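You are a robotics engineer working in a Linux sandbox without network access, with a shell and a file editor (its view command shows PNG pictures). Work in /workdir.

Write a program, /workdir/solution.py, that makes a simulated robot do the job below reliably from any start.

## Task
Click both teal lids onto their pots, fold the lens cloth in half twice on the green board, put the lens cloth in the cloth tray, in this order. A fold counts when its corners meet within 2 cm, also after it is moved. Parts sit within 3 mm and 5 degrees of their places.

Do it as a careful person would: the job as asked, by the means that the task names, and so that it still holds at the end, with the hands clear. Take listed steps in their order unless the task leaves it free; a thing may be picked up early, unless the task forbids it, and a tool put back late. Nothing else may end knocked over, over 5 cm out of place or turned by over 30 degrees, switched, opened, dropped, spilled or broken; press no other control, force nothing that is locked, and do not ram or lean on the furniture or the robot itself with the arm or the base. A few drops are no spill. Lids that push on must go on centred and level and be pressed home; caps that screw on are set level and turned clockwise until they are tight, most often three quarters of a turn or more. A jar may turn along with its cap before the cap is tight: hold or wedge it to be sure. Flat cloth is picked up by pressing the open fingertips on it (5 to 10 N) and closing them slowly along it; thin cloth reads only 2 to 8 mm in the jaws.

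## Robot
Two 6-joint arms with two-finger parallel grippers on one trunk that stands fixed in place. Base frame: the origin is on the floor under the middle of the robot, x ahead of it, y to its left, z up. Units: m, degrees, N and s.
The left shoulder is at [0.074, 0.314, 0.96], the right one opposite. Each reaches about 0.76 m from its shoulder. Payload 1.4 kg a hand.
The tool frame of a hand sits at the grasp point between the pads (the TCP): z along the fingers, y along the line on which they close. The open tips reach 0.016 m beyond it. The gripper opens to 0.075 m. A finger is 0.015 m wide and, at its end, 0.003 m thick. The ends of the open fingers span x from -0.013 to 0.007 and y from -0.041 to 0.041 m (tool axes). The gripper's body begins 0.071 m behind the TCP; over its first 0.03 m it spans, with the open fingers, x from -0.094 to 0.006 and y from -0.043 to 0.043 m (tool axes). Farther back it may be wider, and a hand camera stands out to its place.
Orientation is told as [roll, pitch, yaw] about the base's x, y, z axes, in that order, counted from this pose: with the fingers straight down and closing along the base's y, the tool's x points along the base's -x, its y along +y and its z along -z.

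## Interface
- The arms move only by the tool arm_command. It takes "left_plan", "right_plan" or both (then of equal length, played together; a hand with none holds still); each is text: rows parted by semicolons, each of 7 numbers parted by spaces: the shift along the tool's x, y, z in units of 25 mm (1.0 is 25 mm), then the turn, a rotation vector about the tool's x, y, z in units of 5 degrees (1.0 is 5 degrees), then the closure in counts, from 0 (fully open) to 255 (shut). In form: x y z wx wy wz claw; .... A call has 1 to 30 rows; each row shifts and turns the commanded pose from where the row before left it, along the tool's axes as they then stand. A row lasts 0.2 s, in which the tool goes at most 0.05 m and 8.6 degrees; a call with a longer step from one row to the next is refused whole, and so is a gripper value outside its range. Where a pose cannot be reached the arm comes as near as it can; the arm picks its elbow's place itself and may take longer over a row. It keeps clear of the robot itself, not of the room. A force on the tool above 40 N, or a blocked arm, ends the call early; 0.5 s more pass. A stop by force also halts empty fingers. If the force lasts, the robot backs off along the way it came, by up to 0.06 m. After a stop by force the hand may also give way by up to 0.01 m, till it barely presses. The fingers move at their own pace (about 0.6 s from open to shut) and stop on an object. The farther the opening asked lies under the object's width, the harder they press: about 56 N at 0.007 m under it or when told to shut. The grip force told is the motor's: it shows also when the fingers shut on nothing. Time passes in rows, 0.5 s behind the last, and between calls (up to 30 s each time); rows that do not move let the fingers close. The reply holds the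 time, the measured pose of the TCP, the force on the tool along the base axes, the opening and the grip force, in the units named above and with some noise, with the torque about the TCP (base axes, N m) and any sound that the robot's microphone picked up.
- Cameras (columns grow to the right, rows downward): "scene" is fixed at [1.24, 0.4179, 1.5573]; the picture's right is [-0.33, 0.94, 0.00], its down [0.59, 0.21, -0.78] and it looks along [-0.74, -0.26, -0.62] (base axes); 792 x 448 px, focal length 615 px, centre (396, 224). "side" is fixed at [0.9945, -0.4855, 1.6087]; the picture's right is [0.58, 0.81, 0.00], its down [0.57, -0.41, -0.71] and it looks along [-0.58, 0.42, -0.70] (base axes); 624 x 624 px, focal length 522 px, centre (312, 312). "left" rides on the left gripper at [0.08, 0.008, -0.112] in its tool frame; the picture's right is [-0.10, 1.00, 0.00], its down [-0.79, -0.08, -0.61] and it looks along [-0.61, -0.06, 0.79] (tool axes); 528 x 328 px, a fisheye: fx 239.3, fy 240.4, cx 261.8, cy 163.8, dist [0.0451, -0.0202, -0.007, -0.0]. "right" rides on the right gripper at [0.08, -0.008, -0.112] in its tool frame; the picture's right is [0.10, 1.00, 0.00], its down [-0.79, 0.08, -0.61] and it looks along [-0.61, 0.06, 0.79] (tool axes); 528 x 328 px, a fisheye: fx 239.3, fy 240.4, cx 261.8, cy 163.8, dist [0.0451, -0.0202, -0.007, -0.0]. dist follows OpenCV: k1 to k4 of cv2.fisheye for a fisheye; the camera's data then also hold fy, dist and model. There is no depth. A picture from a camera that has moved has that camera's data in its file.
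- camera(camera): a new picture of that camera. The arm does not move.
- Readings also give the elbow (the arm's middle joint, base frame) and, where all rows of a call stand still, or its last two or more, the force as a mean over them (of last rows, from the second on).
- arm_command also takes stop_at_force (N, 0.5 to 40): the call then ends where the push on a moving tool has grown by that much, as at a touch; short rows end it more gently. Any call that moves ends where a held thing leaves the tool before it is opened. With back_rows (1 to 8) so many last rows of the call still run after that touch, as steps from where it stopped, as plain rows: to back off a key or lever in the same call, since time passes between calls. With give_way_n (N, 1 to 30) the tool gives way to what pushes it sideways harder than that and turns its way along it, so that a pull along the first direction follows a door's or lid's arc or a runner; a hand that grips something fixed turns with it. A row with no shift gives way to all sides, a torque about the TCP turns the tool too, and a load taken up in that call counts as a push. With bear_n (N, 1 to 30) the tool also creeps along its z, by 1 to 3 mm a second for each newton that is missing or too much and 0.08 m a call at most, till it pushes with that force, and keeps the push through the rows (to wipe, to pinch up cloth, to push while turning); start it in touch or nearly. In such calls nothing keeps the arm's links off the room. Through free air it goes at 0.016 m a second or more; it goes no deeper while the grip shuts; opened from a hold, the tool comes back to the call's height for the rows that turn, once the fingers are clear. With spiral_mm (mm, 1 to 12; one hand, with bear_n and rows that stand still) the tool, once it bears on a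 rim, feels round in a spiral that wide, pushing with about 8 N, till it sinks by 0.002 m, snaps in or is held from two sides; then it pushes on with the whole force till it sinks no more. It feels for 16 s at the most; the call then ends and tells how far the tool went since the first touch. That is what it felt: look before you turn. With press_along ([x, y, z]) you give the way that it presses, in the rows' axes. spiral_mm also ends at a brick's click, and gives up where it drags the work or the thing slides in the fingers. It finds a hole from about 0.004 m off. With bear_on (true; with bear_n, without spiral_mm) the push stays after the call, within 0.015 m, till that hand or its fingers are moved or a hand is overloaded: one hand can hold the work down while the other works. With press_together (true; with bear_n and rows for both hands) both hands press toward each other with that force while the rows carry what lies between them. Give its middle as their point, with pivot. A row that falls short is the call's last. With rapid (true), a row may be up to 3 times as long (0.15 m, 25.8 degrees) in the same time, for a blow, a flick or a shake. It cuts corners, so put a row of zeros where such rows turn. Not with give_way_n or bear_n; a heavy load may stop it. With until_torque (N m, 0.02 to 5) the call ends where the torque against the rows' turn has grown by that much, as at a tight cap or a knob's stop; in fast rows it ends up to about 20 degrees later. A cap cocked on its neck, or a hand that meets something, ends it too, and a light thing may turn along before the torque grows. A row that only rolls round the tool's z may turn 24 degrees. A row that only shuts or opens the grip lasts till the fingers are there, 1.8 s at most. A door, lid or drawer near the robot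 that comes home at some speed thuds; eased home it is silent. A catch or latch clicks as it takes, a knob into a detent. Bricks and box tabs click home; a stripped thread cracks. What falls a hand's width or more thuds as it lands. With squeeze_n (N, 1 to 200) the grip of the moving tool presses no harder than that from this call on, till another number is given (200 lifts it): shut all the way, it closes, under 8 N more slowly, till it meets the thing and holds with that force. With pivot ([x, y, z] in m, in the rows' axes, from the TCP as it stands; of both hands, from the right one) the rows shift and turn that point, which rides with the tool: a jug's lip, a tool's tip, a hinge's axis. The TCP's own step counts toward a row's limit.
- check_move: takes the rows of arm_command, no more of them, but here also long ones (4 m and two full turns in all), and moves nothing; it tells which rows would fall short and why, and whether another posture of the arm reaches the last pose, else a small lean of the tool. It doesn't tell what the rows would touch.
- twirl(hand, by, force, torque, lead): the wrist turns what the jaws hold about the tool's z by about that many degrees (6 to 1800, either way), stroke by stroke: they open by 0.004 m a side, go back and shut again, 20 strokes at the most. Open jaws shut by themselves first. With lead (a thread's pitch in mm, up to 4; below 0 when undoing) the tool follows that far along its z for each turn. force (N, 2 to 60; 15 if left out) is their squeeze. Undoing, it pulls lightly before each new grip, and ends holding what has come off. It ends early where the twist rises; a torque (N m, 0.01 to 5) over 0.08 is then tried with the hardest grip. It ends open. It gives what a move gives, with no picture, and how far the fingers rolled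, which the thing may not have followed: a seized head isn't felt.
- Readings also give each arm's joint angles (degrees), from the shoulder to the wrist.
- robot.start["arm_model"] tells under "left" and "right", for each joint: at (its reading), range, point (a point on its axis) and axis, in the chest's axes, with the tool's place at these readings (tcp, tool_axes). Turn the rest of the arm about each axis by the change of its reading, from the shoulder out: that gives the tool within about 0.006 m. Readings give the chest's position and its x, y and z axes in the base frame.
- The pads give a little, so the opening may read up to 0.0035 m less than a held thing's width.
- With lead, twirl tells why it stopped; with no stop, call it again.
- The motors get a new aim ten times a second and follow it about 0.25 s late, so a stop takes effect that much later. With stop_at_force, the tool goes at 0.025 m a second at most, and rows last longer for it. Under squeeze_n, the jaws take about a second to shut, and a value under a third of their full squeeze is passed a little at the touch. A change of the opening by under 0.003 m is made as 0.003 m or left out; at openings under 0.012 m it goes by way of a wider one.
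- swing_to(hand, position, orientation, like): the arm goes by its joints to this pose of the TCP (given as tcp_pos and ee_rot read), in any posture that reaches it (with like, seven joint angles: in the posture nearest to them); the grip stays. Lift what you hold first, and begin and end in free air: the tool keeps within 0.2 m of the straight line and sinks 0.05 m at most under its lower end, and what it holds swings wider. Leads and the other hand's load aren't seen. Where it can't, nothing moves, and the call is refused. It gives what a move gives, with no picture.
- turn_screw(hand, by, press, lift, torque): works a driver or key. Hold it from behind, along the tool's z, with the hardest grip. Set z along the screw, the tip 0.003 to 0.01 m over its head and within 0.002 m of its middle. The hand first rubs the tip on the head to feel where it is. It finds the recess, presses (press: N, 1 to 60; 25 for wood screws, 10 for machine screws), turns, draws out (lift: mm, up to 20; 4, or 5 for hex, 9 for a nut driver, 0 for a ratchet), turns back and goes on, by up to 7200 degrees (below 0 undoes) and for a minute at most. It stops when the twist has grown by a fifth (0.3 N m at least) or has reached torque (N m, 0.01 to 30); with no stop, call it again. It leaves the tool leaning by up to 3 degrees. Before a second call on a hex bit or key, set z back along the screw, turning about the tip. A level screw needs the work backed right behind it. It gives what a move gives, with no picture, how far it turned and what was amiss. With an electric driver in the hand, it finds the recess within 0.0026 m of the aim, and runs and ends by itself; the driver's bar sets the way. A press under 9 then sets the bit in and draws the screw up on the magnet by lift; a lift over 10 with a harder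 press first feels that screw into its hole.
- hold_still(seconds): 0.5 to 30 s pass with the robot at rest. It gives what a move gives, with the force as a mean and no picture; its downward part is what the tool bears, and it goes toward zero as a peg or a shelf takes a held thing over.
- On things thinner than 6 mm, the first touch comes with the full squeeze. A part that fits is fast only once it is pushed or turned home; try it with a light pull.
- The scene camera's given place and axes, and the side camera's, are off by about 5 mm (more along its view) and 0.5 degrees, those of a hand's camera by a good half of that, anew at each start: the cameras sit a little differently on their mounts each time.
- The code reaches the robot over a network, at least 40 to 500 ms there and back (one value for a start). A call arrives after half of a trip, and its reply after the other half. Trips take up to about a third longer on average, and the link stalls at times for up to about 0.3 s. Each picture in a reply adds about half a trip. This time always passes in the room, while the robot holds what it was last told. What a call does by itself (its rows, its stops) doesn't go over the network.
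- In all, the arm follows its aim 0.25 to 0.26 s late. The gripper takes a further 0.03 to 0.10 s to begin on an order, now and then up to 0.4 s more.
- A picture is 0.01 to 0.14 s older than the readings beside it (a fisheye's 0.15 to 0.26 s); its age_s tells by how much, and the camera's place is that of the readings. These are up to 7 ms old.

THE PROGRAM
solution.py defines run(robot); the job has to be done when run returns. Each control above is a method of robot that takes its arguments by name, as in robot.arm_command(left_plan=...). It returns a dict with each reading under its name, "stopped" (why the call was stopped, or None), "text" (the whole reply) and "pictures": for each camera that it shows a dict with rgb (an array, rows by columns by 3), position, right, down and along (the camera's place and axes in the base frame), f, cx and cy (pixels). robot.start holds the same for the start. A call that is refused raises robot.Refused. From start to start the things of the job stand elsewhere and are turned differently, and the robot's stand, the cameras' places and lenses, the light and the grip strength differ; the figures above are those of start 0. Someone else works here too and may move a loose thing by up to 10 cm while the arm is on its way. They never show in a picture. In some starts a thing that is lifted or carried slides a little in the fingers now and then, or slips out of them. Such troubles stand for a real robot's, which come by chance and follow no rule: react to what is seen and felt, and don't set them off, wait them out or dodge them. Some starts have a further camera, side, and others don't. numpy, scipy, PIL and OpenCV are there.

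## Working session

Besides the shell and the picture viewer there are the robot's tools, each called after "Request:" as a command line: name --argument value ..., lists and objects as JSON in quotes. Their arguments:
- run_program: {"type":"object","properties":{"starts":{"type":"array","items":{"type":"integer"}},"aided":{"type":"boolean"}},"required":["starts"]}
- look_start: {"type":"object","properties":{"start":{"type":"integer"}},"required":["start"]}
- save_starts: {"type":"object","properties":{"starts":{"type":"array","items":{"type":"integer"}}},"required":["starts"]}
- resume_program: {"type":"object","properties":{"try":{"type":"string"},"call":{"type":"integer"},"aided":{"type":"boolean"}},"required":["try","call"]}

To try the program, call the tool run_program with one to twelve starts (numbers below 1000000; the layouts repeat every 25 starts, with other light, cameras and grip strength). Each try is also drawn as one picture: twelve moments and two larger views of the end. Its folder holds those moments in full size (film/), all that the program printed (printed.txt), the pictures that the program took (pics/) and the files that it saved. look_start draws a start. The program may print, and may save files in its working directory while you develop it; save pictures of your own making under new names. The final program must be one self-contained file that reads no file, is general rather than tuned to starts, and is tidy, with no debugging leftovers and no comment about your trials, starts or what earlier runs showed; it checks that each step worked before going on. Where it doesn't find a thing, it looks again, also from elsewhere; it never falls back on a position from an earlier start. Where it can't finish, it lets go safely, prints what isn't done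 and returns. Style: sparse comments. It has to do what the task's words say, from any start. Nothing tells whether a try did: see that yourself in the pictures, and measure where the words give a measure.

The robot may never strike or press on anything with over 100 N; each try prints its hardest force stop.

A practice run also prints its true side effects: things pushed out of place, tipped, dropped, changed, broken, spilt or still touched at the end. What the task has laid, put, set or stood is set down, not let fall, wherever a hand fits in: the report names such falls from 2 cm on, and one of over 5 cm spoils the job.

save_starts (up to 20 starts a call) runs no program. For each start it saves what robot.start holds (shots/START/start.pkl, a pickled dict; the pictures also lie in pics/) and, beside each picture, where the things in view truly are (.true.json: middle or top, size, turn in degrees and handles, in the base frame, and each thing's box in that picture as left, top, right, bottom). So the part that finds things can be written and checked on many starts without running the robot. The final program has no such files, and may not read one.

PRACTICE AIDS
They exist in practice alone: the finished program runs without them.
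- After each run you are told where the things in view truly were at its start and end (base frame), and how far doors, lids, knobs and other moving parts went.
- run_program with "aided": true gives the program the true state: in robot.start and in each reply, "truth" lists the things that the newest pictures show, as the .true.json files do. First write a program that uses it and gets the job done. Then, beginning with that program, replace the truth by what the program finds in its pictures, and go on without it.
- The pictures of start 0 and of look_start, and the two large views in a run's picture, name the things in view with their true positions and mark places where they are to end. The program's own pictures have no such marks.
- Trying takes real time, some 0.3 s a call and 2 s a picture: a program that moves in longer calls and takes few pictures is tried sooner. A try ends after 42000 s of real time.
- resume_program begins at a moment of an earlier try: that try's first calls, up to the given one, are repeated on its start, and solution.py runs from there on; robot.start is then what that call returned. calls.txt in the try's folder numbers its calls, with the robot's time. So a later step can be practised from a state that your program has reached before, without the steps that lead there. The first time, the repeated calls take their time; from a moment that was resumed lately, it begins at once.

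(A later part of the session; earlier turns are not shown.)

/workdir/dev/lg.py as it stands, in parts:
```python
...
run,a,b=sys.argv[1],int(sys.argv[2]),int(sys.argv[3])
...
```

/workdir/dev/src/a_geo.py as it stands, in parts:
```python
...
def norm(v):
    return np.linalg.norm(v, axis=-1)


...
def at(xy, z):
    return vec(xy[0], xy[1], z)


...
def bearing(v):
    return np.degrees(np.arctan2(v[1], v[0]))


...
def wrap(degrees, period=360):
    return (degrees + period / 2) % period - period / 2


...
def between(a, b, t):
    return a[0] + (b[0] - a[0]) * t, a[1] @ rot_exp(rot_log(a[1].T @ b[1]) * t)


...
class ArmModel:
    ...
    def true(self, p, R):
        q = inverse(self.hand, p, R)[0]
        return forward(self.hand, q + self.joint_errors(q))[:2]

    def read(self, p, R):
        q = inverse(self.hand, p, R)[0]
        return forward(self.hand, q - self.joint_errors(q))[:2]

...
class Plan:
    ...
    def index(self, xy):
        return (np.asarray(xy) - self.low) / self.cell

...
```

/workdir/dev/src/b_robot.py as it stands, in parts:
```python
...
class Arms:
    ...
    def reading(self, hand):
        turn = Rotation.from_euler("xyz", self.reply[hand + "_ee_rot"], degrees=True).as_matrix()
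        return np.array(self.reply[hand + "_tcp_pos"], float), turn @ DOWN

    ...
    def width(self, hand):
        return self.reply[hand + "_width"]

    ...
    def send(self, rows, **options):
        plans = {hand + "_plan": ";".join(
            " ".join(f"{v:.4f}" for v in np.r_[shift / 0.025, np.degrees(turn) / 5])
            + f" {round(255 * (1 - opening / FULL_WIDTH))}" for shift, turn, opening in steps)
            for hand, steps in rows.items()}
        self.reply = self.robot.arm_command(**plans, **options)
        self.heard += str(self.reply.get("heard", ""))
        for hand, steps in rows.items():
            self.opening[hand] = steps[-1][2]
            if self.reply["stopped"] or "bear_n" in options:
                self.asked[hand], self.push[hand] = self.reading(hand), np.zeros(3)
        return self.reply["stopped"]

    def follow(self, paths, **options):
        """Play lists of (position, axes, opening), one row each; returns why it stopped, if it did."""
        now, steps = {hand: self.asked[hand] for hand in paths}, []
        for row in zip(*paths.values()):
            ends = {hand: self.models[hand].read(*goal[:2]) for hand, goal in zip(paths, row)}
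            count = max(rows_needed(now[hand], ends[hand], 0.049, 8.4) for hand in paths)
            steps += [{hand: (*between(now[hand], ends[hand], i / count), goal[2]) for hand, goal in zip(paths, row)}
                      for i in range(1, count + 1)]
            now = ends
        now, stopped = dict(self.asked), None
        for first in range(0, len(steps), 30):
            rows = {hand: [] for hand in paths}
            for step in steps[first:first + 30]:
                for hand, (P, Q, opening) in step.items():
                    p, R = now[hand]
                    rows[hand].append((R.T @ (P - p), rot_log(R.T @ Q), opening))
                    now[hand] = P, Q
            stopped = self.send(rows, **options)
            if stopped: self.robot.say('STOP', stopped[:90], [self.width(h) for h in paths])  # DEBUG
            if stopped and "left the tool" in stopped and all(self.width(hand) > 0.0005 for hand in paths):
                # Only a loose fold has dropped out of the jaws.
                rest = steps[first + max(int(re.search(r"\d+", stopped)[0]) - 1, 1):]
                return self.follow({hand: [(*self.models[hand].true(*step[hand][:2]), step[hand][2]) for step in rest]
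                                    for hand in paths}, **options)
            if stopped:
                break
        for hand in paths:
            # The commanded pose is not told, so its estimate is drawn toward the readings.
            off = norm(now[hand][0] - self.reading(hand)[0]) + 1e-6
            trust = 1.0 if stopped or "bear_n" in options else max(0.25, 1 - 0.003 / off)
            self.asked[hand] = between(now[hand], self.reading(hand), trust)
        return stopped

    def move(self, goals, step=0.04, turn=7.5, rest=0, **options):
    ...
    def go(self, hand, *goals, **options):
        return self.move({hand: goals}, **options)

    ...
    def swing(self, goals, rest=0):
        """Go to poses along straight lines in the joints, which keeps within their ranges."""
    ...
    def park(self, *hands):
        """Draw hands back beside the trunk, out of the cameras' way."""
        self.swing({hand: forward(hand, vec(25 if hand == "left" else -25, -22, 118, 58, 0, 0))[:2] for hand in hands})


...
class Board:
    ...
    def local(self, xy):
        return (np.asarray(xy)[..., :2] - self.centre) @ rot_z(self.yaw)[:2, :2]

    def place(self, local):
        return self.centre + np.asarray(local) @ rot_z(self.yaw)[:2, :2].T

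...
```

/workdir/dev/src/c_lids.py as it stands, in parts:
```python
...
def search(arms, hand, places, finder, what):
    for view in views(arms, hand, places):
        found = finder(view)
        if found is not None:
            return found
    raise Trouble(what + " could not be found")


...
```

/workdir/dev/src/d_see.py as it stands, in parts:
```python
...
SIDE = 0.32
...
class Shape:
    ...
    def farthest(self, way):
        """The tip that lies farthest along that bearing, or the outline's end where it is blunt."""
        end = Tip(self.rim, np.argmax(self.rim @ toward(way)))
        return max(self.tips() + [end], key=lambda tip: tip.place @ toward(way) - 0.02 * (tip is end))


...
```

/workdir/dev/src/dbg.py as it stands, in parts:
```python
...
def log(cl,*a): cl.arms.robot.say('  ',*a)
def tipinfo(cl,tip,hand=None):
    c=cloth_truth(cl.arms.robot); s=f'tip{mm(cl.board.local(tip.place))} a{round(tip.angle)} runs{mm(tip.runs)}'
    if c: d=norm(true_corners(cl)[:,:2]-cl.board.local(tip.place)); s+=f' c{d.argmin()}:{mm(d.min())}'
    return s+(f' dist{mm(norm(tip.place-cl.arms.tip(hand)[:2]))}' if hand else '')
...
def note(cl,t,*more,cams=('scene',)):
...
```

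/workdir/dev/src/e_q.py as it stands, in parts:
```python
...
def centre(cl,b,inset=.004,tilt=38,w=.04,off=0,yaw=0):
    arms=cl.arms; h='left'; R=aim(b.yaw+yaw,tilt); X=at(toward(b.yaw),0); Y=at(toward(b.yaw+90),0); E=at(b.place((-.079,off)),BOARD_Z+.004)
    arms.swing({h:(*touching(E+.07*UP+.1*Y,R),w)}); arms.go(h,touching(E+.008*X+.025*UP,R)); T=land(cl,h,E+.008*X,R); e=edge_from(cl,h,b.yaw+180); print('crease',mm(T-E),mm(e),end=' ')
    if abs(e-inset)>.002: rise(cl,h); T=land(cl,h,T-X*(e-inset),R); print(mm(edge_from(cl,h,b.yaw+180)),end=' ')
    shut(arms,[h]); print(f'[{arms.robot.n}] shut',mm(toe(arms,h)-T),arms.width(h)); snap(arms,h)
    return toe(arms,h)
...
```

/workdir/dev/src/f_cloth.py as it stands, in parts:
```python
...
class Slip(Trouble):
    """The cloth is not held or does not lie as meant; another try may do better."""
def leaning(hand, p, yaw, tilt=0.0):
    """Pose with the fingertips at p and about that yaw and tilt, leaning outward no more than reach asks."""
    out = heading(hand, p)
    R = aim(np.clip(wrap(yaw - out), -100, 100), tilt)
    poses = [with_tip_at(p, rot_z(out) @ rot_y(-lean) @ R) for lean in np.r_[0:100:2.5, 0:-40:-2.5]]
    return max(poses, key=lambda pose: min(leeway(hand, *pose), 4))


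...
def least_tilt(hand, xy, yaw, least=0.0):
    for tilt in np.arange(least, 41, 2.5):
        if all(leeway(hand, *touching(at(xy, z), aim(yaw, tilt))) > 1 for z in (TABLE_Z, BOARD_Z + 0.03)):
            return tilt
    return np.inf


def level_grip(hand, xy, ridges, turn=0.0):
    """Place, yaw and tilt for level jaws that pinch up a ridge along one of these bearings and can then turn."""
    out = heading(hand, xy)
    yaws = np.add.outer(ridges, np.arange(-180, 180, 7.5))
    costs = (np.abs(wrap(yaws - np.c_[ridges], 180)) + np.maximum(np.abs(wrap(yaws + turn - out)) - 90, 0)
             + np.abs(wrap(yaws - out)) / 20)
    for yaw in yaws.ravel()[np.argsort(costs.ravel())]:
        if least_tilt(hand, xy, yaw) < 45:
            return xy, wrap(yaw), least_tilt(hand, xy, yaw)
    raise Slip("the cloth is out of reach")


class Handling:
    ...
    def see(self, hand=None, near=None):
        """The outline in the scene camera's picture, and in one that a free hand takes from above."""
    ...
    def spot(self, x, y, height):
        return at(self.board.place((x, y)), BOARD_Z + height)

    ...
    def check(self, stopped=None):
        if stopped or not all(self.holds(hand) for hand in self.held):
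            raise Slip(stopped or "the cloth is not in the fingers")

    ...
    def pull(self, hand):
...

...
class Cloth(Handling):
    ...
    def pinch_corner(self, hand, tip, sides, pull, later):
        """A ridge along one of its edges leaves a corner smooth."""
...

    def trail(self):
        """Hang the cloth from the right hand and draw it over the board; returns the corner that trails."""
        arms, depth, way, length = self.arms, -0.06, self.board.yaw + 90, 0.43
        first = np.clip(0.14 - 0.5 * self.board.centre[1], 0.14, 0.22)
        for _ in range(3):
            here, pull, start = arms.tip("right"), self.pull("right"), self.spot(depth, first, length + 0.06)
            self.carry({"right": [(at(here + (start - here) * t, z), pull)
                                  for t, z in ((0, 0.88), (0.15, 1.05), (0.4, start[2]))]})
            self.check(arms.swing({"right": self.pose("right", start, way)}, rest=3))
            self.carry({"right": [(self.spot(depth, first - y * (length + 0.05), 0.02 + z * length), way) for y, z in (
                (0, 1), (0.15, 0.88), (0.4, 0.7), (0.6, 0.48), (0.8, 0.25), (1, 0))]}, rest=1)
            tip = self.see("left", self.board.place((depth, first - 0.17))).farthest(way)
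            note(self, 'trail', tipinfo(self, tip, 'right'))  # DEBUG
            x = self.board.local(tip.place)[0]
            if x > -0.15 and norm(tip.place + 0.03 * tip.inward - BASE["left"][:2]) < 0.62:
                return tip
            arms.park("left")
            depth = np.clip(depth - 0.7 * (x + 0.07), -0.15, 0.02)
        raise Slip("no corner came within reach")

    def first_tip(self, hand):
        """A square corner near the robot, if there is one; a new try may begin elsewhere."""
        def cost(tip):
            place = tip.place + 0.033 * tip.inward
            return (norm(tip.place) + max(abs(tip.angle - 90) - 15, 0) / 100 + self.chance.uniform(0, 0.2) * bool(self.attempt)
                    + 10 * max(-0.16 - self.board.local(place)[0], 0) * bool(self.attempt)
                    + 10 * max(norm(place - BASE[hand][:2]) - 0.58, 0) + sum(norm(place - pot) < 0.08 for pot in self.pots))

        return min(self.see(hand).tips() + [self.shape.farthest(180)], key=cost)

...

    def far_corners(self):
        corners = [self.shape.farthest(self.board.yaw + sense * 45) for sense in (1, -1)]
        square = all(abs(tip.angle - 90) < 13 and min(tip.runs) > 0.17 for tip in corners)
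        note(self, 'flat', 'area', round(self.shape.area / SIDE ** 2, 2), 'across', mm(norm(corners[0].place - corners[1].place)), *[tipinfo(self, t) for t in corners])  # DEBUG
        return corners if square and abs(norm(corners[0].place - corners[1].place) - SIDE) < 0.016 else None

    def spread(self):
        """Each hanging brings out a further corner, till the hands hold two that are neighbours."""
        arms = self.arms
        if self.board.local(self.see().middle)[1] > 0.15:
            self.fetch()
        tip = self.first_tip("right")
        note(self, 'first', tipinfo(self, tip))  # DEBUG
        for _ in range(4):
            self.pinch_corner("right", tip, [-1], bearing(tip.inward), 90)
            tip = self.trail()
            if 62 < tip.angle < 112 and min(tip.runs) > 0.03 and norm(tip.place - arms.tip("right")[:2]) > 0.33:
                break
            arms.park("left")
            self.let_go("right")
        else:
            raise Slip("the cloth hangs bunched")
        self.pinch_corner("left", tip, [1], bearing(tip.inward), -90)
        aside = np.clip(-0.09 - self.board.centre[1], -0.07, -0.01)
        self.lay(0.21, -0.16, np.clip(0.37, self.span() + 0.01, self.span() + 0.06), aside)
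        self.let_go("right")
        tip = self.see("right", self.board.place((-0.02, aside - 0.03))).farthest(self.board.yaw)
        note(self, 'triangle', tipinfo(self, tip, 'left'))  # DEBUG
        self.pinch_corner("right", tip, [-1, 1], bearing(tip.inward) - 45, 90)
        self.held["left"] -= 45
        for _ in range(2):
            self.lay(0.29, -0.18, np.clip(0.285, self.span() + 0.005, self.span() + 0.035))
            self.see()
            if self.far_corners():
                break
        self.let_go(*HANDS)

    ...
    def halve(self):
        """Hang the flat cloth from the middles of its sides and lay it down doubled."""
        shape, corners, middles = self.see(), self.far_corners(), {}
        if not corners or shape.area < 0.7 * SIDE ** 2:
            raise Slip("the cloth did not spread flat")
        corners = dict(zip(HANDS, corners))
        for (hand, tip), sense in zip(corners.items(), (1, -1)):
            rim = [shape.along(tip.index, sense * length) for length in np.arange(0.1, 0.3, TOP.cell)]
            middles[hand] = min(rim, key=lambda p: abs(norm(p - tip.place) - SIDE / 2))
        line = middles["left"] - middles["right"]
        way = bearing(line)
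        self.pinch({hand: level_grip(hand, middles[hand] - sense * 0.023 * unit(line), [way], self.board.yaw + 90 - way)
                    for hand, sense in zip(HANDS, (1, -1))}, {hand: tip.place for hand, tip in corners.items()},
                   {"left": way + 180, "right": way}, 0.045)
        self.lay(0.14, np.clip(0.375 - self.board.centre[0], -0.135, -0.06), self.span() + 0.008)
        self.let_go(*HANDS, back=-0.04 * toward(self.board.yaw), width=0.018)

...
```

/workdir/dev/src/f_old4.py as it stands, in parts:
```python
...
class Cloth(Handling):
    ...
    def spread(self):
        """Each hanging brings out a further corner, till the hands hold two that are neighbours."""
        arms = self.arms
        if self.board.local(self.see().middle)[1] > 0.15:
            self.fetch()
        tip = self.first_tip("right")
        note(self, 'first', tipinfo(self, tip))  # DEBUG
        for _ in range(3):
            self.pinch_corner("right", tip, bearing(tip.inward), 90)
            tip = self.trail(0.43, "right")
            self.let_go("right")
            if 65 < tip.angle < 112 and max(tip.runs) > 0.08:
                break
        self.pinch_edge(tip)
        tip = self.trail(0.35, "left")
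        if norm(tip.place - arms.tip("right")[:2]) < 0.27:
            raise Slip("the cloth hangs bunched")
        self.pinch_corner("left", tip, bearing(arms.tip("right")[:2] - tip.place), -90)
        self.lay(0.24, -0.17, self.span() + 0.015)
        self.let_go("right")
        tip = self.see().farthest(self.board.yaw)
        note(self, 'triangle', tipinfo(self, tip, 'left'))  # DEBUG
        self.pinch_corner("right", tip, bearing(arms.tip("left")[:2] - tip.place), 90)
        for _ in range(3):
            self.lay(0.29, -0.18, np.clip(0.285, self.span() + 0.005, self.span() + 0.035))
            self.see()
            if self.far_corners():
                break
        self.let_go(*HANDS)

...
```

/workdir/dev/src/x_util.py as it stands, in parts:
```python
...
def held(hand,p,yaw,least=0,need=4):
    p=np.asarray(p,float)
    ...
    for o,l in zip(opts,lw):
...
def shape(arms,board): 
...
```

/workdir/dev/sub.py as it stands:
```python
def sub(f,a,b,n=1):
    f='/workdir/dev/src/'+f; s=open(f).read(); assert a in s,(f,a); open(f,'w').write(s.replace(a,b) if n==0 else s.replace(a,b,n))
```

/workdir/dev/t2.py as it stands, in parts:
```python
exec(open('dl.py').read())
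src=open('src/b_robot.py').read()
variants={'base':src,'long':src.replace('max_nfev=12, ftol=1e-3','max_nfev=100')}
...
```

```bash
cd /workdir/dev; python3 st.py 'pinch . yaw|triangle' 86 | grep -A3 triangle | grep -v '^--' | sed 's/ \[\[.*//; s/runs.* c/c/' | awk '/triangle/{print;n=1;next} n&&/pinch r/{print; if($NF>0.0005)n=0}' | cut -c1-120; python3 st.py 'trail|fetch|first' 86 | grep -E '^86_(2|4|12|15|17|24) ' | sed 's/ open.*//' | cut -c1-170; python3 st.py STOP 86
```

```text
86_0 [98] t204 triangle tip[55, -90] a85 c0:1 dist286
86_0 [109] t226    pinch r yaw 38 tilt 7.5 shift [2, 0] off [-5, 6, 6] w 0.002
86_3 [44] t91 triangle tip[60, 11] a90 c2:1 dist254
86_3 [53] t103    pinch r yaw 45 tilt 7.5 shift [2, 2] off [-68, -52, 185] w 0.0
86_3 [62] t117    pinch r yaw 45 tilt 7.5 shift [1, 5] off [-48, -53, 188] w 0.0
86_3 [73] t138    pinch r yaw 45 tilt 7.5 shift [-3, 12] off [-4, 4, 6] w 0.0018
86_4 [44] t95 triangle tip[44, 4] a120 c0:7 dist252
86_4 [53] t106    pinch r yaw 61 tilt 0.0 shift [0, 1] off [-42, -49, 188] w 0.0
86_4 [66] t128    pinch r yaw 61 tilt 0.0 shift [0, 1] off [-3, 1, 7] w 0.002
86_7 [57] t105 triangle tip[73, -4] a84 c2:3 dist282
86_7 [66] t118    pinch r yaw 42 tilt 27.5 shift [-1, 1] off [-83, -29, 181] w 0.0
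86_7 [77] t131    pinch r yaw 42 tilt 27.5 shift [0, 6] off [0, 0, 4] w 0.002
86_10 [106] t229 triangle tip[61, -70] a93 c1:5 dist280
86_10 [115] t239    pinch r yaw 42 tilt 17.5 shift [0, 0] off [-85, -7, 147] w 0.0
86_10 [124] t250    pinch r yaw 42 tilt 17.5 shift [1, -2] off [-92, -3, 112] w 0.0
86_10 [133] t259    pinch r yaw 42 tilt 17.5 shift [-3, 4] off [-80, -9, 133] w 0.0
86_12 [118] t266 triangle tip[29, -22] a86 c1:2 dist257
86_12 [127] t277    pinch r yaw 35 tilt 7.5 shift [0, -1] off [-48, 0, 174] w 0.0
86_12 [136] t294    pinch r yaw 35 tilt 7.5 shift [1, 4] off [0, 12, 6] w 0.002
86_15 [82] t184 triangle tip[47, -3] a86 c0:3 dist260
86_15 [91] t195    pinch r yaw 37 tilt 20.0 shift [0, 0] off [-60, -41, 182] w 0.0
86_17 [17] t26    pinch r yaw -125 tilt 0.0 shift [-2, 2] off [2, 0, 6] w 0.002
86_17 [61] t145 triangle tip[58, 0] a87 c2:2 dist270
86_17 [71] t162    pinch r yaw 37 tilt 20.0 shift [2, 2] off [1, 0, 7] w 0.002
86_20 [66] t129 triangle tip[18, -48] a132 c0:11 dist268
86_20 [75] t140    pinch r yaw 17 tilt 5.0 shift [1, -1] off [-48, 7, 147] w 0.0
86_20 [85] t154    pinch r yaw 17 tilt 5.0 shift [2, -2] off [0, 3, 7] w 0.0016
86_20 [210] t419 triangle tip[17, -53] a91 c0:2 dist270
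86_20 [219] t429    pinch r yaw 35 tilt 2.5 shift [0, 0] off [-38, 21, 143] w 0.0
86_20 [228] t439    pinch r yaw 35 tilt 2.5 shift [0, 0] off [-37, 19, 131] w 0.0
86_20 [237] t449    pinch r yaw 35 tilt 2.5 shift [0, 8] off [-47, 14, 107] w 0.0
86_23 [67] t142 triangle tip[48, 3] a90 c2:2 dist261
86_23 [78] t162    pinch r yaw 51 tilt 0.0 shift [1, 0] off [-3, 2, 6] w 0.002
86_23 [138] t280 triangle tip[30, -1] a109 c1:11 dist244
86_23 [148] t295    pinch r yaw 47 tilt 0.0 shift [18, 21] off [0, 3, 7] w 0.0021
86_24 [52] t114 triangle tip[56, -25] a86 c2:1 dist267
86_24 [61] t124    pinch r yaw 40 tilt 12.5 shift [0, 0] off [-77, -31, 189] w 0.0
86_24 [70] t137    pinch r yaw 40 tilt 12.5 shift [-1, 3] off [-58, -39, 205] w 0.0
86_24 [80] t150    pinch r yaw 40 tilt 12.5 shift [-4, 8] off [-1, 3, 5] w 0.0
86_24 [141] t278 triangle tip[62, -12] a87 c0:3 dist277
86_24 [150] t291    pinch r yaw 43 tilt 15.0 shift [0, -2] off [-77, -25, 183] w 0.0
86_24 [161] t305    pinch r yaw 43 tilt 15.0 shift [0, 4] off [0, 1, 4] w 0.0
86_24 [171] t323    pinch r yaw 43 tilt 15.0 shift [-6, 8] off [-1, 4, 4] w 0.0019
86_2 [6] t8 first tip[-207, -327] a79 runs[78, 52] c3:7 [[18, -296], [-4, -400], [-24, -406], [-205, -320]]
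86_2 [23] t47 trail tip[-19, 2] a53 runs[48, 30] c1:4 dist339 [[-37, -129], [-23, 5], [28, -203], [-53, -351]]
86_2 [46] t96 trail tip[344, 526] a73 runs[230, 232] c3:488 dist528 [[-144, 315], [-139, 320], [-138, 286], [-89, 300]]
86_2 [55] t115 trail tip[-166, 250] a93 runs[64, 68] c1:110 dist102 [[-256, 323], [-268, 292], [-292, 247], [-156, 96]]
86_2 [64] t133 trail tip[-91, 286] a44 runs[26, 20] c0:48 dist58 [[-137, 273], [-138, 257], [-160, 207], [-91, 136]]
86_2 [78] t156 fetch tip[-90, 138] a93 runs[60, 110] c3:2 [[-212, 316], [-229, 277], [-201, 268], [-88, 139]]
86_2 [98] t186 first tip[-83, 146] a113 runs[44, 76] c3:9 [[-212, 316], [-229, 277], [-201, 267], [-76, 152]]
86_2 [108] t201 fetch tip[-53, 164] a105 runs[54, 38] c3:26 [[-212, 316], [-229, 277], [-201, 267], [-76, 152]]
86_2 [128] t232 first tip[-90, 140] a92 runs[66, 130] c3:2 [[-210, 314], [-229, 278], [-200, 265], [-88, 140]]
86_4 [6] t7 first tip[-179, -189] a86 runs[96, 168] c3:7 [[23, -294], [-37, -366], [-62, -349], [-173, -186]]
86_4 [23] t54 trail tip[37, 104] a78 runs[174, 40] c1:10 dist400 [[-11, -65], [37, 94], [-57, -109], [-50, -293]]
86_4 [80] t152 first tip[-189, 122] a102 runs[30, 50] c3:124 [[-12, -25], [-5, 36], [-71, -91], [-135, 11]]
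86_4 [98] t192 trail tip[-40, -88] a107 runs[106, 118] c1:21 dist198 [[-4, -180], [-46, -107], [33, -160], [-32, -262]]
86_4 [106] t218 trail tip[-13, -89] a117 runs[72, 54] c2:10 dist208 [[-21, -181], [-70, -108], [-14, -99], [-57, -254]]
86_4 [114] t244 trail tip[-140, -91] a75 runs[70, 98] c1:52 dist193 [[-60, -182], [-89, -98], [-45, -91], [-108, -267]]
86_12 [6] t8 first tip[-129, -266] a87 runs[62, 122] c3:6 [[98, -248], [83, -347], [36, -321], [-125, -262]]
86_12 [23] t48 trail tip[-5, 90] a40 runs[74, 228] c1:6 dist397 [[-51, -32], [-6, 84], [-27, -153], [-57, -316]]
86_12 [46] t102 trail tip[-186, 307] a82 runs[62, 30] c0:11 dist24 [[-176, 311], [-157, 321], [-130, 301], [-39, 64]]
86_12 [55] t122 trail tip[268, 698] a72 runs[160, 186] c3:436 dist467 [[-42, 361], [-60, 387], [-63, 354], [-3, 357]]
86_12 [65] t140 trail tip[-294, 289] a151 runs[68, 24] c0:2 dist13 [[-296, 290], [-282, 296], [-258, 242], [-114, 68]]
86_12 [79] t179 first tip[-143, 24] a108 runs[54, 50] c0:49 [[-97, 42], [-80, -96], [-60, 56], [-31, 63]]
86_12 [97] t226 trail tip[-73, 66] a81 runs[38, 124] c2:4 dist370 [[-76, -331], [-32, -133], [-71, 62], [-142, -112]]
86_15 [6] t8 first tip[-204, -222] a90 runs[72, 70] c3:2 [[24, -247], [-16, -355], [-71, -335], [-202, -222]]
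86_15 [23] t46 trail tip[-97, 71] a45 runs[38, 84] c1:3 dist350 [[-65, -77], [-96, 74], [-27, -58], [-55, -298]]
86_15 [45] t94 trail tip[59, 49] a81 runs[174, 52] c3:57 dist339 [[-86, -41], [-44, -296], [-28, -37], [10, 20]]
86_15 [53] t120 trail tip[-180, 111] a76 runs[176, 118] c3:4 dist388 [[-157, -78], [-134, -303], [-154, -44], [-178, 108]]
86_15 [61] t146 trail tip[-117, 98] a92 runs[66, 76] c3:4 dist373 [[-69, -78], [-60, -301], [-76, -45], [-117, 94]]
86_17 [6] t9 first tip[-68, -218] a81 runs[86, 56] c3:5 [[113, -218], [113, -319], [45, -391], [-64, -217]]
86_17 [24] t49 trail tip[-41, 136] a92 runs[152, 90] c1:6 dist395 [[-66, -50], [-42, 130], [-47, -42], [-48, -274]]
86_17 [32] t76 trail tip[-37, 132] a89 runs[132, 140] c1:4 dist391 [[-65, -48], [-38, 128], [-81, -57], [-73, -266]]
86_17 [40] t103 trail tip[-55, 132] a93 runs[152, 126] c1:4 dist388 [[-118, -38], [-55, 128], [-98, -61], [-96, -265]]
86_17 [93] t204 first tip[-177, 162] a80 runs[60, 288] c1:50 [[100, 135], [-133, 140], [-168, -142], [77, -175]]
86_17 [110] t246 trail tip[26, 100] a84 runs[104, 52] c3:5 dist364 [[-76, -60], [-51, -257], [-40, -5], [28, 96]]
86_17 [118] t273 trail tip[-21, 87] a11 runs[36, 68] c3:33 dist354 [[-133, -66], [-119, -256], [-126, -26], [9, 71]]
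86_17 [126] t301 trail tip[-32, 76] a34 runs[22, 30] c3:28 dist349 [[-164, -79], [-150, -257], [-165, -25], [-7, 64]]
86_24 [6] t7 first tip[-141, -237] a90 runs[66, 72] c3:6 [[58, -306], [5, -390], [-50, -374], [-136, -235]]
86_24 [24] t52 trail tip[-20, 62] a83 runs[50, 100] c1:5 dist321 [[-27, -87], [-23, 57], [-10, -35], [-13, -217]]
86_24 [32] t78 trail tip[-55, 78] a92 runs[56, 82] c1:8 dist335 [[-95, -70], [-63, 74], [-26, -54], [-47, -233]]
86_24 [92] t169 first tip[-179, 211] a63 runs[44, 68] c1:18 [[25, 1], [-171, 195], [57, -12], [-117, -189]]
86_24 [110] t207 trail tip[15, 19] a78 runs[146, 68] c0:56 dist284 [[-40, 9], [-37, -286], [-123, -14], [-86, -12]]
86_24 [118] t233 trail tip[-114, 117] a84 runs[132, 104] c3:9 dist376 [[-103, -45], [-99, -291], [-104, -96], [-117, 109]]
86_4 [67] t132 STOP stopped in row 17 (left hand): the held thing left the tool; the commanded pose is now the [0.0, 0.002]
86_7 [133] t231 STOP stopped in row 3 (right hand): the held thing left the tool; the commanded pose is now the [0.0]
86_15 [95] t199 STOP stopped in row 1 (left hand): the arm was blocked (forearm on the other arm); the commande [0.04]
```

```bash
cd /workdir/dev; cat lg.py; python3 - <<'E'
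import json
for run,a,b in(('086_start2',35,46),('086_start3',41,50)):
  for d in map(json.loads,open(f'/workdir/runs/{run}/log.jsonl')):
    if a<=d['n']<=b and d['call']=='arm_command': print(run[4:],d['n'],round(d['time']),d['args'],'L',[round(x) for x in d['left_joint angles']],'R',[round(x) for x in d['right_joint angles']],[round(x*1000) for x in d['right_tcp_pos']],d['stopped'],[k for k in d if k.split('_')[0] not in('left','right') and k not in('time','stopped','n','call','args','truth','chest position','chest axes')])
E
```

```text
import json,sys
run,a,b=sys.argv[1],int(sys.argv[2]),int(sys.argv[3])
for l in open(f'/workdir/runs/{run}/log.jsonl'):
    d=json.loads(l)
    if a<=d['n']<=b and 'time' in d:
        print(d['n'],d['time'],d['args'],*[f"{h[0]} {d[h+'_tcp_pos']} F{d.get(h+'_mean force',d[h+'_force'])} w{d[h+'_width']} f{d[h+'_finger_force']}" for h in('left','right') if h+'_plan' in d['args']],d['stopped'] or '',d.get('heard',''))
start2 35 71 {'right_plan': 5} L [-26, -22, 0, 118, 55, 88, 4] R [33, 64, 0, 53, 37, 79, -20] [529, 27, 785] None ["right joints allow a turn about the tool's z of"]
start2 36 78 {'right_plan': 5, 'squeeze_n': 200} L [-26, -22, 0, 118, 55, 88, 4] R [33, 64, 0, 53, 36, 80, -20] [534, 25, 785] None ["right joints allow a turn about the tool's z of"]
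start2 37 80 {'right_plan': 2} L [-26, -22, 0, 118, 55, 88, 4] R [33, 64, 0, 53, 36, 80, -20] [535, 26, 788] None ["right joints allow a turn about the tool's z of"]
start2 38 81 {'right_plan': 3} L [-26, -22, 0, 118, 55, 88, 4] R [33, 63, 0, 51, 41, 79, -20] [524, 26, 797] None ["right joints allow a turn about the tool's z of"]
start2 39 85 {'right_plan': 17} L [-26, -22, 0, 118, 55, 88, 4] R [42, 27, 0, 43, 29, 90, -13] [496, 85, 1255] None ["right joints allow a turn about the tool's z of"]
start2 40 89 {'right_plan': 15} L [-26, -22, 0, 118, 55, 88, 4] R [55, 32, 0, 46, 19, 94, -96] [464, 176, 1270] None ["right joints allow a turn about the tool's z of"]
start2 41 91 {'right_plan': 30} L [-26, -22, 0, 118, 55, 88, 4] R [53, 28, 0, 58, 20, 89, -116] [466, 172, 1218] None ['right hand out of reach, approached as far as the arm can', "right joints allow a turn about the tool's z of"]
start2 42 93 {'right_plan': 15} L [-26, -22, 0, 118, 55, 88, 4] R [66, 61, 0, 15, 17, 87, -102] [386, 338, 1204] None ['right hand out of reach, approached as far as the arm can', "right joints allow a turn about the tool's z of"]
start2 44 95 {'left_plan': 23} L [-18, -15, 0, 112, 56, 89, -6] R [66, 62, 0, 14, 18, 87, -102] [387, 340, 1199] None ['left hand out of reach, approached as far as the arm can', "left joints allow a turn about the tool's z of"]
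start3 42 90 {'right_plan': 19} L [40, 35, 0, 106, 37, 92, -5] R [37, 37, 0, 68, 78, 104, -65] [424, -123, 940] None ['right hand out of reach, approached as far as the arm can', "right joints allow a turn about the tool's z of"]
start3 45 93 {'right_plan': 9} L [40, 35, 0, 106, 37, 92, -5] R [37, 37, 0, 68, 78, 104, -65] [424, -123, 940] None ['right hand out of reach, approached as far as the arm can', "right joints allow a turn about the tool's z of"]
start3 48 96 {'right_plan': 10} L [40, 35, 0, 106, 37, 92, -5] R [37, 37, 0, 69, 78, 104, -65] [424, -123, 940] None ['right hand out of reach, approached as far as the arm can', "right joints allow a turn about the tool's z of"]
start3 49 97 {'right_plan': 24} L [40, 35, 0, 106, 37, 92, -5] R [37, 37, 0, 69, 78, 104, -65] [424, -123, 940] None ['right hand out of reach, approached as far as the arm can', "right joints allow a turn about the tool's z of"]
start3 50 98 {'right_plan': 5} L [40, 35, 0, 106, 37, 92, -5] R [37, 37, 0, 69, 78, 104, -65] [424, -123, 940] None ['right hand out of reach, approached as far as the arm can', "right joints allow a turn about the tool's z of"]
```

```bash
cd /workdir/dev; python3 - <<'E'
import json,glob
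k='hand out of reach, approached as far as the arm can'
for run in sorted(glob.glob('/workdir/runs/086_start*')):
  last=None
  for d in map(json.loads,open(f'{run}/log.jsonl')):
    for h in('left','right'):
      if h+' '+k in d:
        if last is None or d['n']-last>12: print(run[-8:],d['n'],d['args'],h,[round(x) for x in d[h+'_joint angles']],[round(x*1000) for x in d[h+'_tcp_pos']],d[h+'_ee_rot'],str(d[h+' '+k])[:200])
        last=d['n']
E
```

```text
6_start0 96 {'right_plan': 21} right [40, 34, 0, 75, 68, 106, -78] [439, -97, 937] [-6.7, 15.4, 116.9] row 21 (row 21: the arm would meet the other arm; short by 0.024 m and 7.0 degrees)
_start10 104 {'right_plan': 21} right [46, 45, 0, 56, 77, 107, -78] [441, -36, 934] [-4.8, 16.1, 122.8] row 21 (row 21: the arm would meet the other arm; short by 0.01 m and 3.0 degrees)
_start12 41 {'right_plan': 30} right [42, 18, 0, 60, 59, 87, -116] [459, 17, 1156] [-40.4, 15.6, 153.5] row 9 (row 9: joint 6 at its end (1 is at the shoulder); short by 0.005 m and 5.0 degrees)
_start12 119 {'right_plan': 13} right [40, 39, 0, 68, 72, 105, -83] [452, -86, 930] [-3.7, 14.7, 121.5] row 1 (row 1: the arm would meet the other arm; short by 0.005 m and 5.0 degrees)
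_start15 80 {'right_plan': 21} right [28, 39, 0, 66, 69, 107, -93] [511, -160, 941] [-5.4, 17.0, 119.6] row 21 (row 21: the arm would meet the other arm; short by 0.027 m and 8.0 degrees)
_start17 59 {'right_plan': 19} right [22, 42, 0, 62, 73, 107, -87] [519, -217, 936] [-3.7, 17.1, 108.0] row 19 (row 19: the arm would meet the other arm; short by 0.021 m and 6.0 degrees)
6_start2 41 {'right_plan': 30} right [53, 28, 0, 58, 20, 89, -116] [466, 172, 1218] [-71.7, 24.9, 151.4] row 6 (row 6: joint 6 at its end (1 is at the shoulder); short by 0.004 m and 7.0 degrees)
_start20 67 {'right_plan': 15} right [38, 39, 0, 69, 70, 104, -91] [464, -90, 926] [-2.2, 14.3, 128.9] row 1 (row 1: the arm would meet the other arm; short by 0.006 m and 6.0 degrees)
_start20 211 {'right_plan': 13} right [38, 39, 0, 68, 70, 104, -92] [465, -90, 924] [-1.7, 14.3, 129.1] row 1 (row 1: the arm would meet the other arm; short by 0.007 m and 6.0 degrees)
_start23 65 {'right_plan': 17} right [30, 29, 0, 79, 72, 101, -56] [419, -169, 946] [-6.9, 8.8, 85.4] row 16 (row 16: the arm would meet the other arm; short by 0.024 m and 7.0 degrees)
_start23 136 {'right_plan': 17} right [30, 28, 0, 80, 71, 102, -56] [418, -171, 943] [-7.2, 9.2, 85.1] row 16 (row 16: the arm would meet the other arm; short by 0.026 m and 7.0 degrees)
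_start24 50 {'right_plan': 19} right [20, 32, 0, 74, 73, 105, -79] [472, -237, 949] [-4.0, 14.7, 98.7] row 18 (row 18: the arm would meet the other arm; short by 0.024 m and 8.0 degrees)
_start24 139 {'right_plan': 19} right [22, 34, 0, 73, 73, 105, -81] [476, -224, 943] [-2.9, 15.0, 102.6] row 18 (row 18: the arm would meet the other arm; short by 0.014 m and 4.0 degrees)
6_start3 42 {'right_plan': 19} right [37, 37, 0, 68, 78, 104, -65] [424, -123, 940] [-2.3, 13.8, 102.4] row 18 (row 18: the arm would meet the other arm; short by 0.008 m and 3.0 degrees)
6_start4 42 {'right_plan': 19} right [34, 30, 0, 77, 71, 104, -65] [431, -146, 946] [-7.8, 12.0, 97.5] row 18 (row 18: the arm would meet the other arm; short by 0.023 m and 7.0 degrees)
6_start7 55 {'right_plan': 21} right [25, 40, 0, 66, 71, 104, -96] [511, -182, 932] [-2.2, 14.1, 120.0] row 21 (row 21: the arm would meet the other arm; short by 0.025 m and 7.0 degrees)
```

```bash
cd /workdir/dev; python3 - <<'E'
from sub import sub
sub('b_robot.py','''        self.heard += str(self.reply.get("heard", ""))
        for hand, steps in rows.items():
            self.opening[hand] = steps[-1][2]
            if self.reply["stopped"] or "bear_n" in options:
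                self.asked[hand], self.push[hand] = self.reading(hand), np.zeros(3)
        return self.reply["stopped"]
''','''        self.heard += str(self.reply.get("heard", ""))
        short = [f"out of reach in {why}" for key, why in self.reply.items() if "out of reach" in key]
        stopped = self.reply["stopped"] or (short[0] if short else None)
        for hand, steps in rows.items():
            self.opening[hand] = steps[-1][2]
            if stopped:
                self.asked[hand], self.push[hand] = self.reading(hand), np.zeros(3)
        return stopped
''')
s=open('src/b_robot.py').read()
a=s.index('            if stopped and "left the tool" in stopped'); b=s.index('        for hand in paths:\n            # The commanded')
s=s[:a]+'''            if not stopped:
                continue
            # The way goes on past a pose out of reach, and after a loose fold has dropped out of the jaws.
            short = stopped.startswith("out of reach")
            if short or "left the tool" in stopped and all(self.width(hand) > 0.0005 for hand in paths):
                row = int(re.search(r"\\d+", stopped)[0])
                rest = steps[first + (row + 2 if short else max(row - 1, 1)):] or steps[-1:] * (row + first < len(steps))
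                if rest and skips:
                    return self.follow({hand: [(*self.models[hand].true(*step[hand][:2]), step[hand][2]) for step in rest]
                                        for hand in paths}, skips - 1, **options)
                if all(norm(steps[-1][hand][0] - self.reading(hand)[0]) < 0.015 for hand in paths):
                    return None
            return stopped
'''+s[b:]
s=s.replace('''            trust = 1.0 if stopped or "bear_n" in options else max(0.25, 1 - 0.003 / off)
            self.asked[hand] = between(now[hand], self.reading(hand), trust)
        return stopped
''','''            self.asked[hand] = between(now[hand], self.reading(hand), max(0.25, 1 - 0.003 / off))
        return None
''').replace('def follow(self, paths, **options):','def follow(self, paths, skips=4, **options):').replace('now, stopped = dict(self.asked), None','now = dict(self.asked)')
open('src/b_robot.py','w').write(s)

s=open('src/f_cloth.py').read()
a=s.index('    def trail'); b=s.index('    def first_tip')
s=s[:a]+'''    def trail(self):
        """Hang the cloth from the right hand and draw it over the board, till a square corner trails within reach."""
        arms, depth, way, length = self.arms, -0.065, self.board.yaw + 90, 0.43
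        first = np.clip(0.14 - 0.5 * self.board.centre[1], 0.14, 0.23)
        for turn in (0, -45, -90, 25):
            here, yaw = arms.tip("right"), self.pull("right") + self.held["right"]
            start = self.spot(depth, first, length + 0.06)
            self.check(arms.go("right", *(leaning("right", at(here + (start - here) * t, z), yaw)
                                          for t, z in ((0, 0.88), (0.15, 1.05), (0.4, start[2]))), step=0.03))
            yaw = np.clip(wrap(way + self.held["right"] + turn), -45, 70)
            self.check(arms.swing({"right": leaning("right", start, yaw)}, rest=3))
            path = [self.spot(depth, first - y * (length + 0.05), 0.02 + z * length)
                    for y, z in ((0, 1), (0.15, 0.88), (0.4, 0.7), (0.6, 0.48), (0.8, 0.25), (1, 0))]
            self.check(arms.go("right", *(leaning("right", p, yaw) for p in path), step=0.03, rest=1))
            tip = self.see("left", self.board.place((depth, first - 0.15))).farthest(way)
            note(self, 'trail', tipinfo(self, tip, 'right'))  # DEBUG
            x, length_out = self.board.local(tip.place)[0], norm(tip.place - arms.tip("right")[:2])
            reached = x > -0.15 and least_tilt("left", tip.place + 0.033 * tip.inward, bearing(tip.inward) + 45) < 34
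            if reached and length_out > 0.32 and 62 < tip.angle < 112 and min(tip.runs) > 0.03:
                self.held["right"] = yaw - way
                return tip
            arms.park("left")
            if length_out < 0.27:
                break
            depth = np.clip(depth - 0.5 * (x + 0.07), -0.13, 0.0)
        raise Slip("no corner came out")

'''+s[b:]
a=s.index('        for _ in range(4):\n            self.pinch_corner("right", tip, [-1]'); b=s.index('        self.pinch_corner("left", tip, [1]')
s=s[:a]+'''        self.pinch_corner("right", tip, [-1, 1], bearing(tip.inward), 90)
        tip = self.trail()
'''+s[b:]
open('src/f_cloth.py','w').write(s)
sub('f_cloth.py','tip = self.see("right", self.board.place((-0.02, aside - 0.03))).farthest(self.board.yaw)','tip = self.see().farthest(self.board.yaw)')
sub('f_cloth.py','''+ np.abs(wrap(yaws - out)) / 20)''','''+ np.abs(wrap(yaws - out)) / 20 + 5 * np.c_[:len(ridges)])''')
sub('f_cloth.py','''(np.abs(wrap(yaws - np.c_[ridges], 180)) + np.maximum''','''(2 * np.abs(wrap(yaws - np.c_[ridges], 180)) + np.maximum''')
sub('f_cloth.py','''square = all(abs(tip.angle - 90) < 13 and min(tip.runs) > 0.17 for tip in corners)''','''square = all(abs(tip.angle - 90) < 20 for tip in corners) and self.shape.area > least * SIDE ** 2''')
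sub('f_cloth.py','def far_corners(self):','def far_corners(self, least):')
sub('f_cloth.py','if self.far_corners():','if self.far_corners(0.6):')
sub('f_cloth.py','self.far_corners(), {}','self.far_corners(0.72), {}')
sub('f_cloth.py','if not corners or shape.area < 0.7 * SIDE ** 2:','if not corners:')
E
grep -n "bear_n" src/[a-f]_[a-z]*.py | grep -v old | head; W=.55 python3 v.py top 4 400 86_4:77,80 86_24:199,260 86_3:102,134 86_0:121 86_17:83; python3 st.py '.' 86 | grep -E '^86_(24|3) ' | grep -E 'half|box|crease|primed|stradd|hang|laid|scoop' | cut -c1-220
```

```text
86_3 [102] t200 half box[163, 311] at[-22, 1] yaw-0 rag7 wx[168, 163] wy[316, 308] pairs [-2, -8, -1] [-1, -2, 0] span 312 open 0.49 top 13
86_3 [105] t205    right box[155, 314] at[-15, 1] yaw1 rag6 wx[152, 157] wy[319, 312]
86_3 [114] t215    crease gap 4.8 [-1, -1, 0]
86_3 [124] t226    crease gap 4.0 [0, -1, 0]
86_3 [127] t232    crease w 0.0017
86_3 [132] t239 primed pairs [-4, -4, 1] [4, -8, -1] span 273 open 0.41 top 38
86_3 [141] t252 straddle [0, 1, 11] pairs [-4, -4, 1] [4, -8, -1] span 273 open 0.41 top 38 r:w0.0
86_24 [199] t378 half box[160, 338] at[-57, 20] yaw-2 rag5 wx[162, 162] wy[340, 332] pairs [-1, -4, -4] [-1, -6, 0] span 315 open 0.5 top 10
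86_24 [202] t382    right box[158, 333] at[-54, 21] yaw-2 rag6 wx[155, 163] wy[339, 315]
86_24 [209] t389    crease gap 6.0 [1, 0, -1]
86_24 [217] t396    crease gap 0.5 [-2, 0, -1]
86_24 [227] t406    crease gap 2.0 [-1, 0, -2]
86_24 [232] t418    crease w 0.0018
86_24 [237] t425 primed pairs [-1, 0, 3] [0, -9, -1] span 281 open 0.4 top 37
86_24 [246] t437 straddle [0, -1, 12] pairs [4, -5, 2] [-1, -5, 0] span 270 open 0.39 top 37 r:w0.0025
86_24 [248] t441 hang GAP 36 rel [[-1, -12], [0, -12], [14, 15], [-13, 8]] open 0.1 top 202 r:w0.0024
86_24 [250] t445 laid roll 16 GAP 24 rel [[5, -6], [8, 5], [-2, 11], [-11, -9]] open 0.25 top 34 r:w0.0024
86_24 [260] t461 quarter box[160, 166] at[-79, 30] yaw19 rag4 wx[158, 163] wy[167, 162] GAP 23 rel [[5, -6], [8, 4], [-2, 11], [-11, -9]] open 0.26 top 34
86_24 [266] t472    box[168, 166] at[-72, 28] yaw18 rag10 wx[172, 163] wy[168, 164]
86_24 [279] t492 scoop [20, -29, 47] GAP 25 rel [[5, -7], [7, 7], [-2, 11], [-11, -10]] open 0.24 top 39 l:w0.002
86_24 [281] t498 hang GAP 40 rel [[-9, -12], [5, -10], [16, 19], [-11, 3]] open 0.08 top 161 l:w0.0019
86_24 [283] t501 laid roll 32 GAP 27 rel [[-9, -9], [0, 8], [13, 3], [-4, -1]] open 0.21 top 47 l:w0.002
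86_24 [291] t519 tray box[145, 186] at[-83, 543] yaw-9 rag12 wx[132, 157] wy[171, 186] in tray [-17, 7] GAP 27 rel [[-10, -9], [1, 8], [14, 2], [-5, -2]] open 0.22 top 43
```

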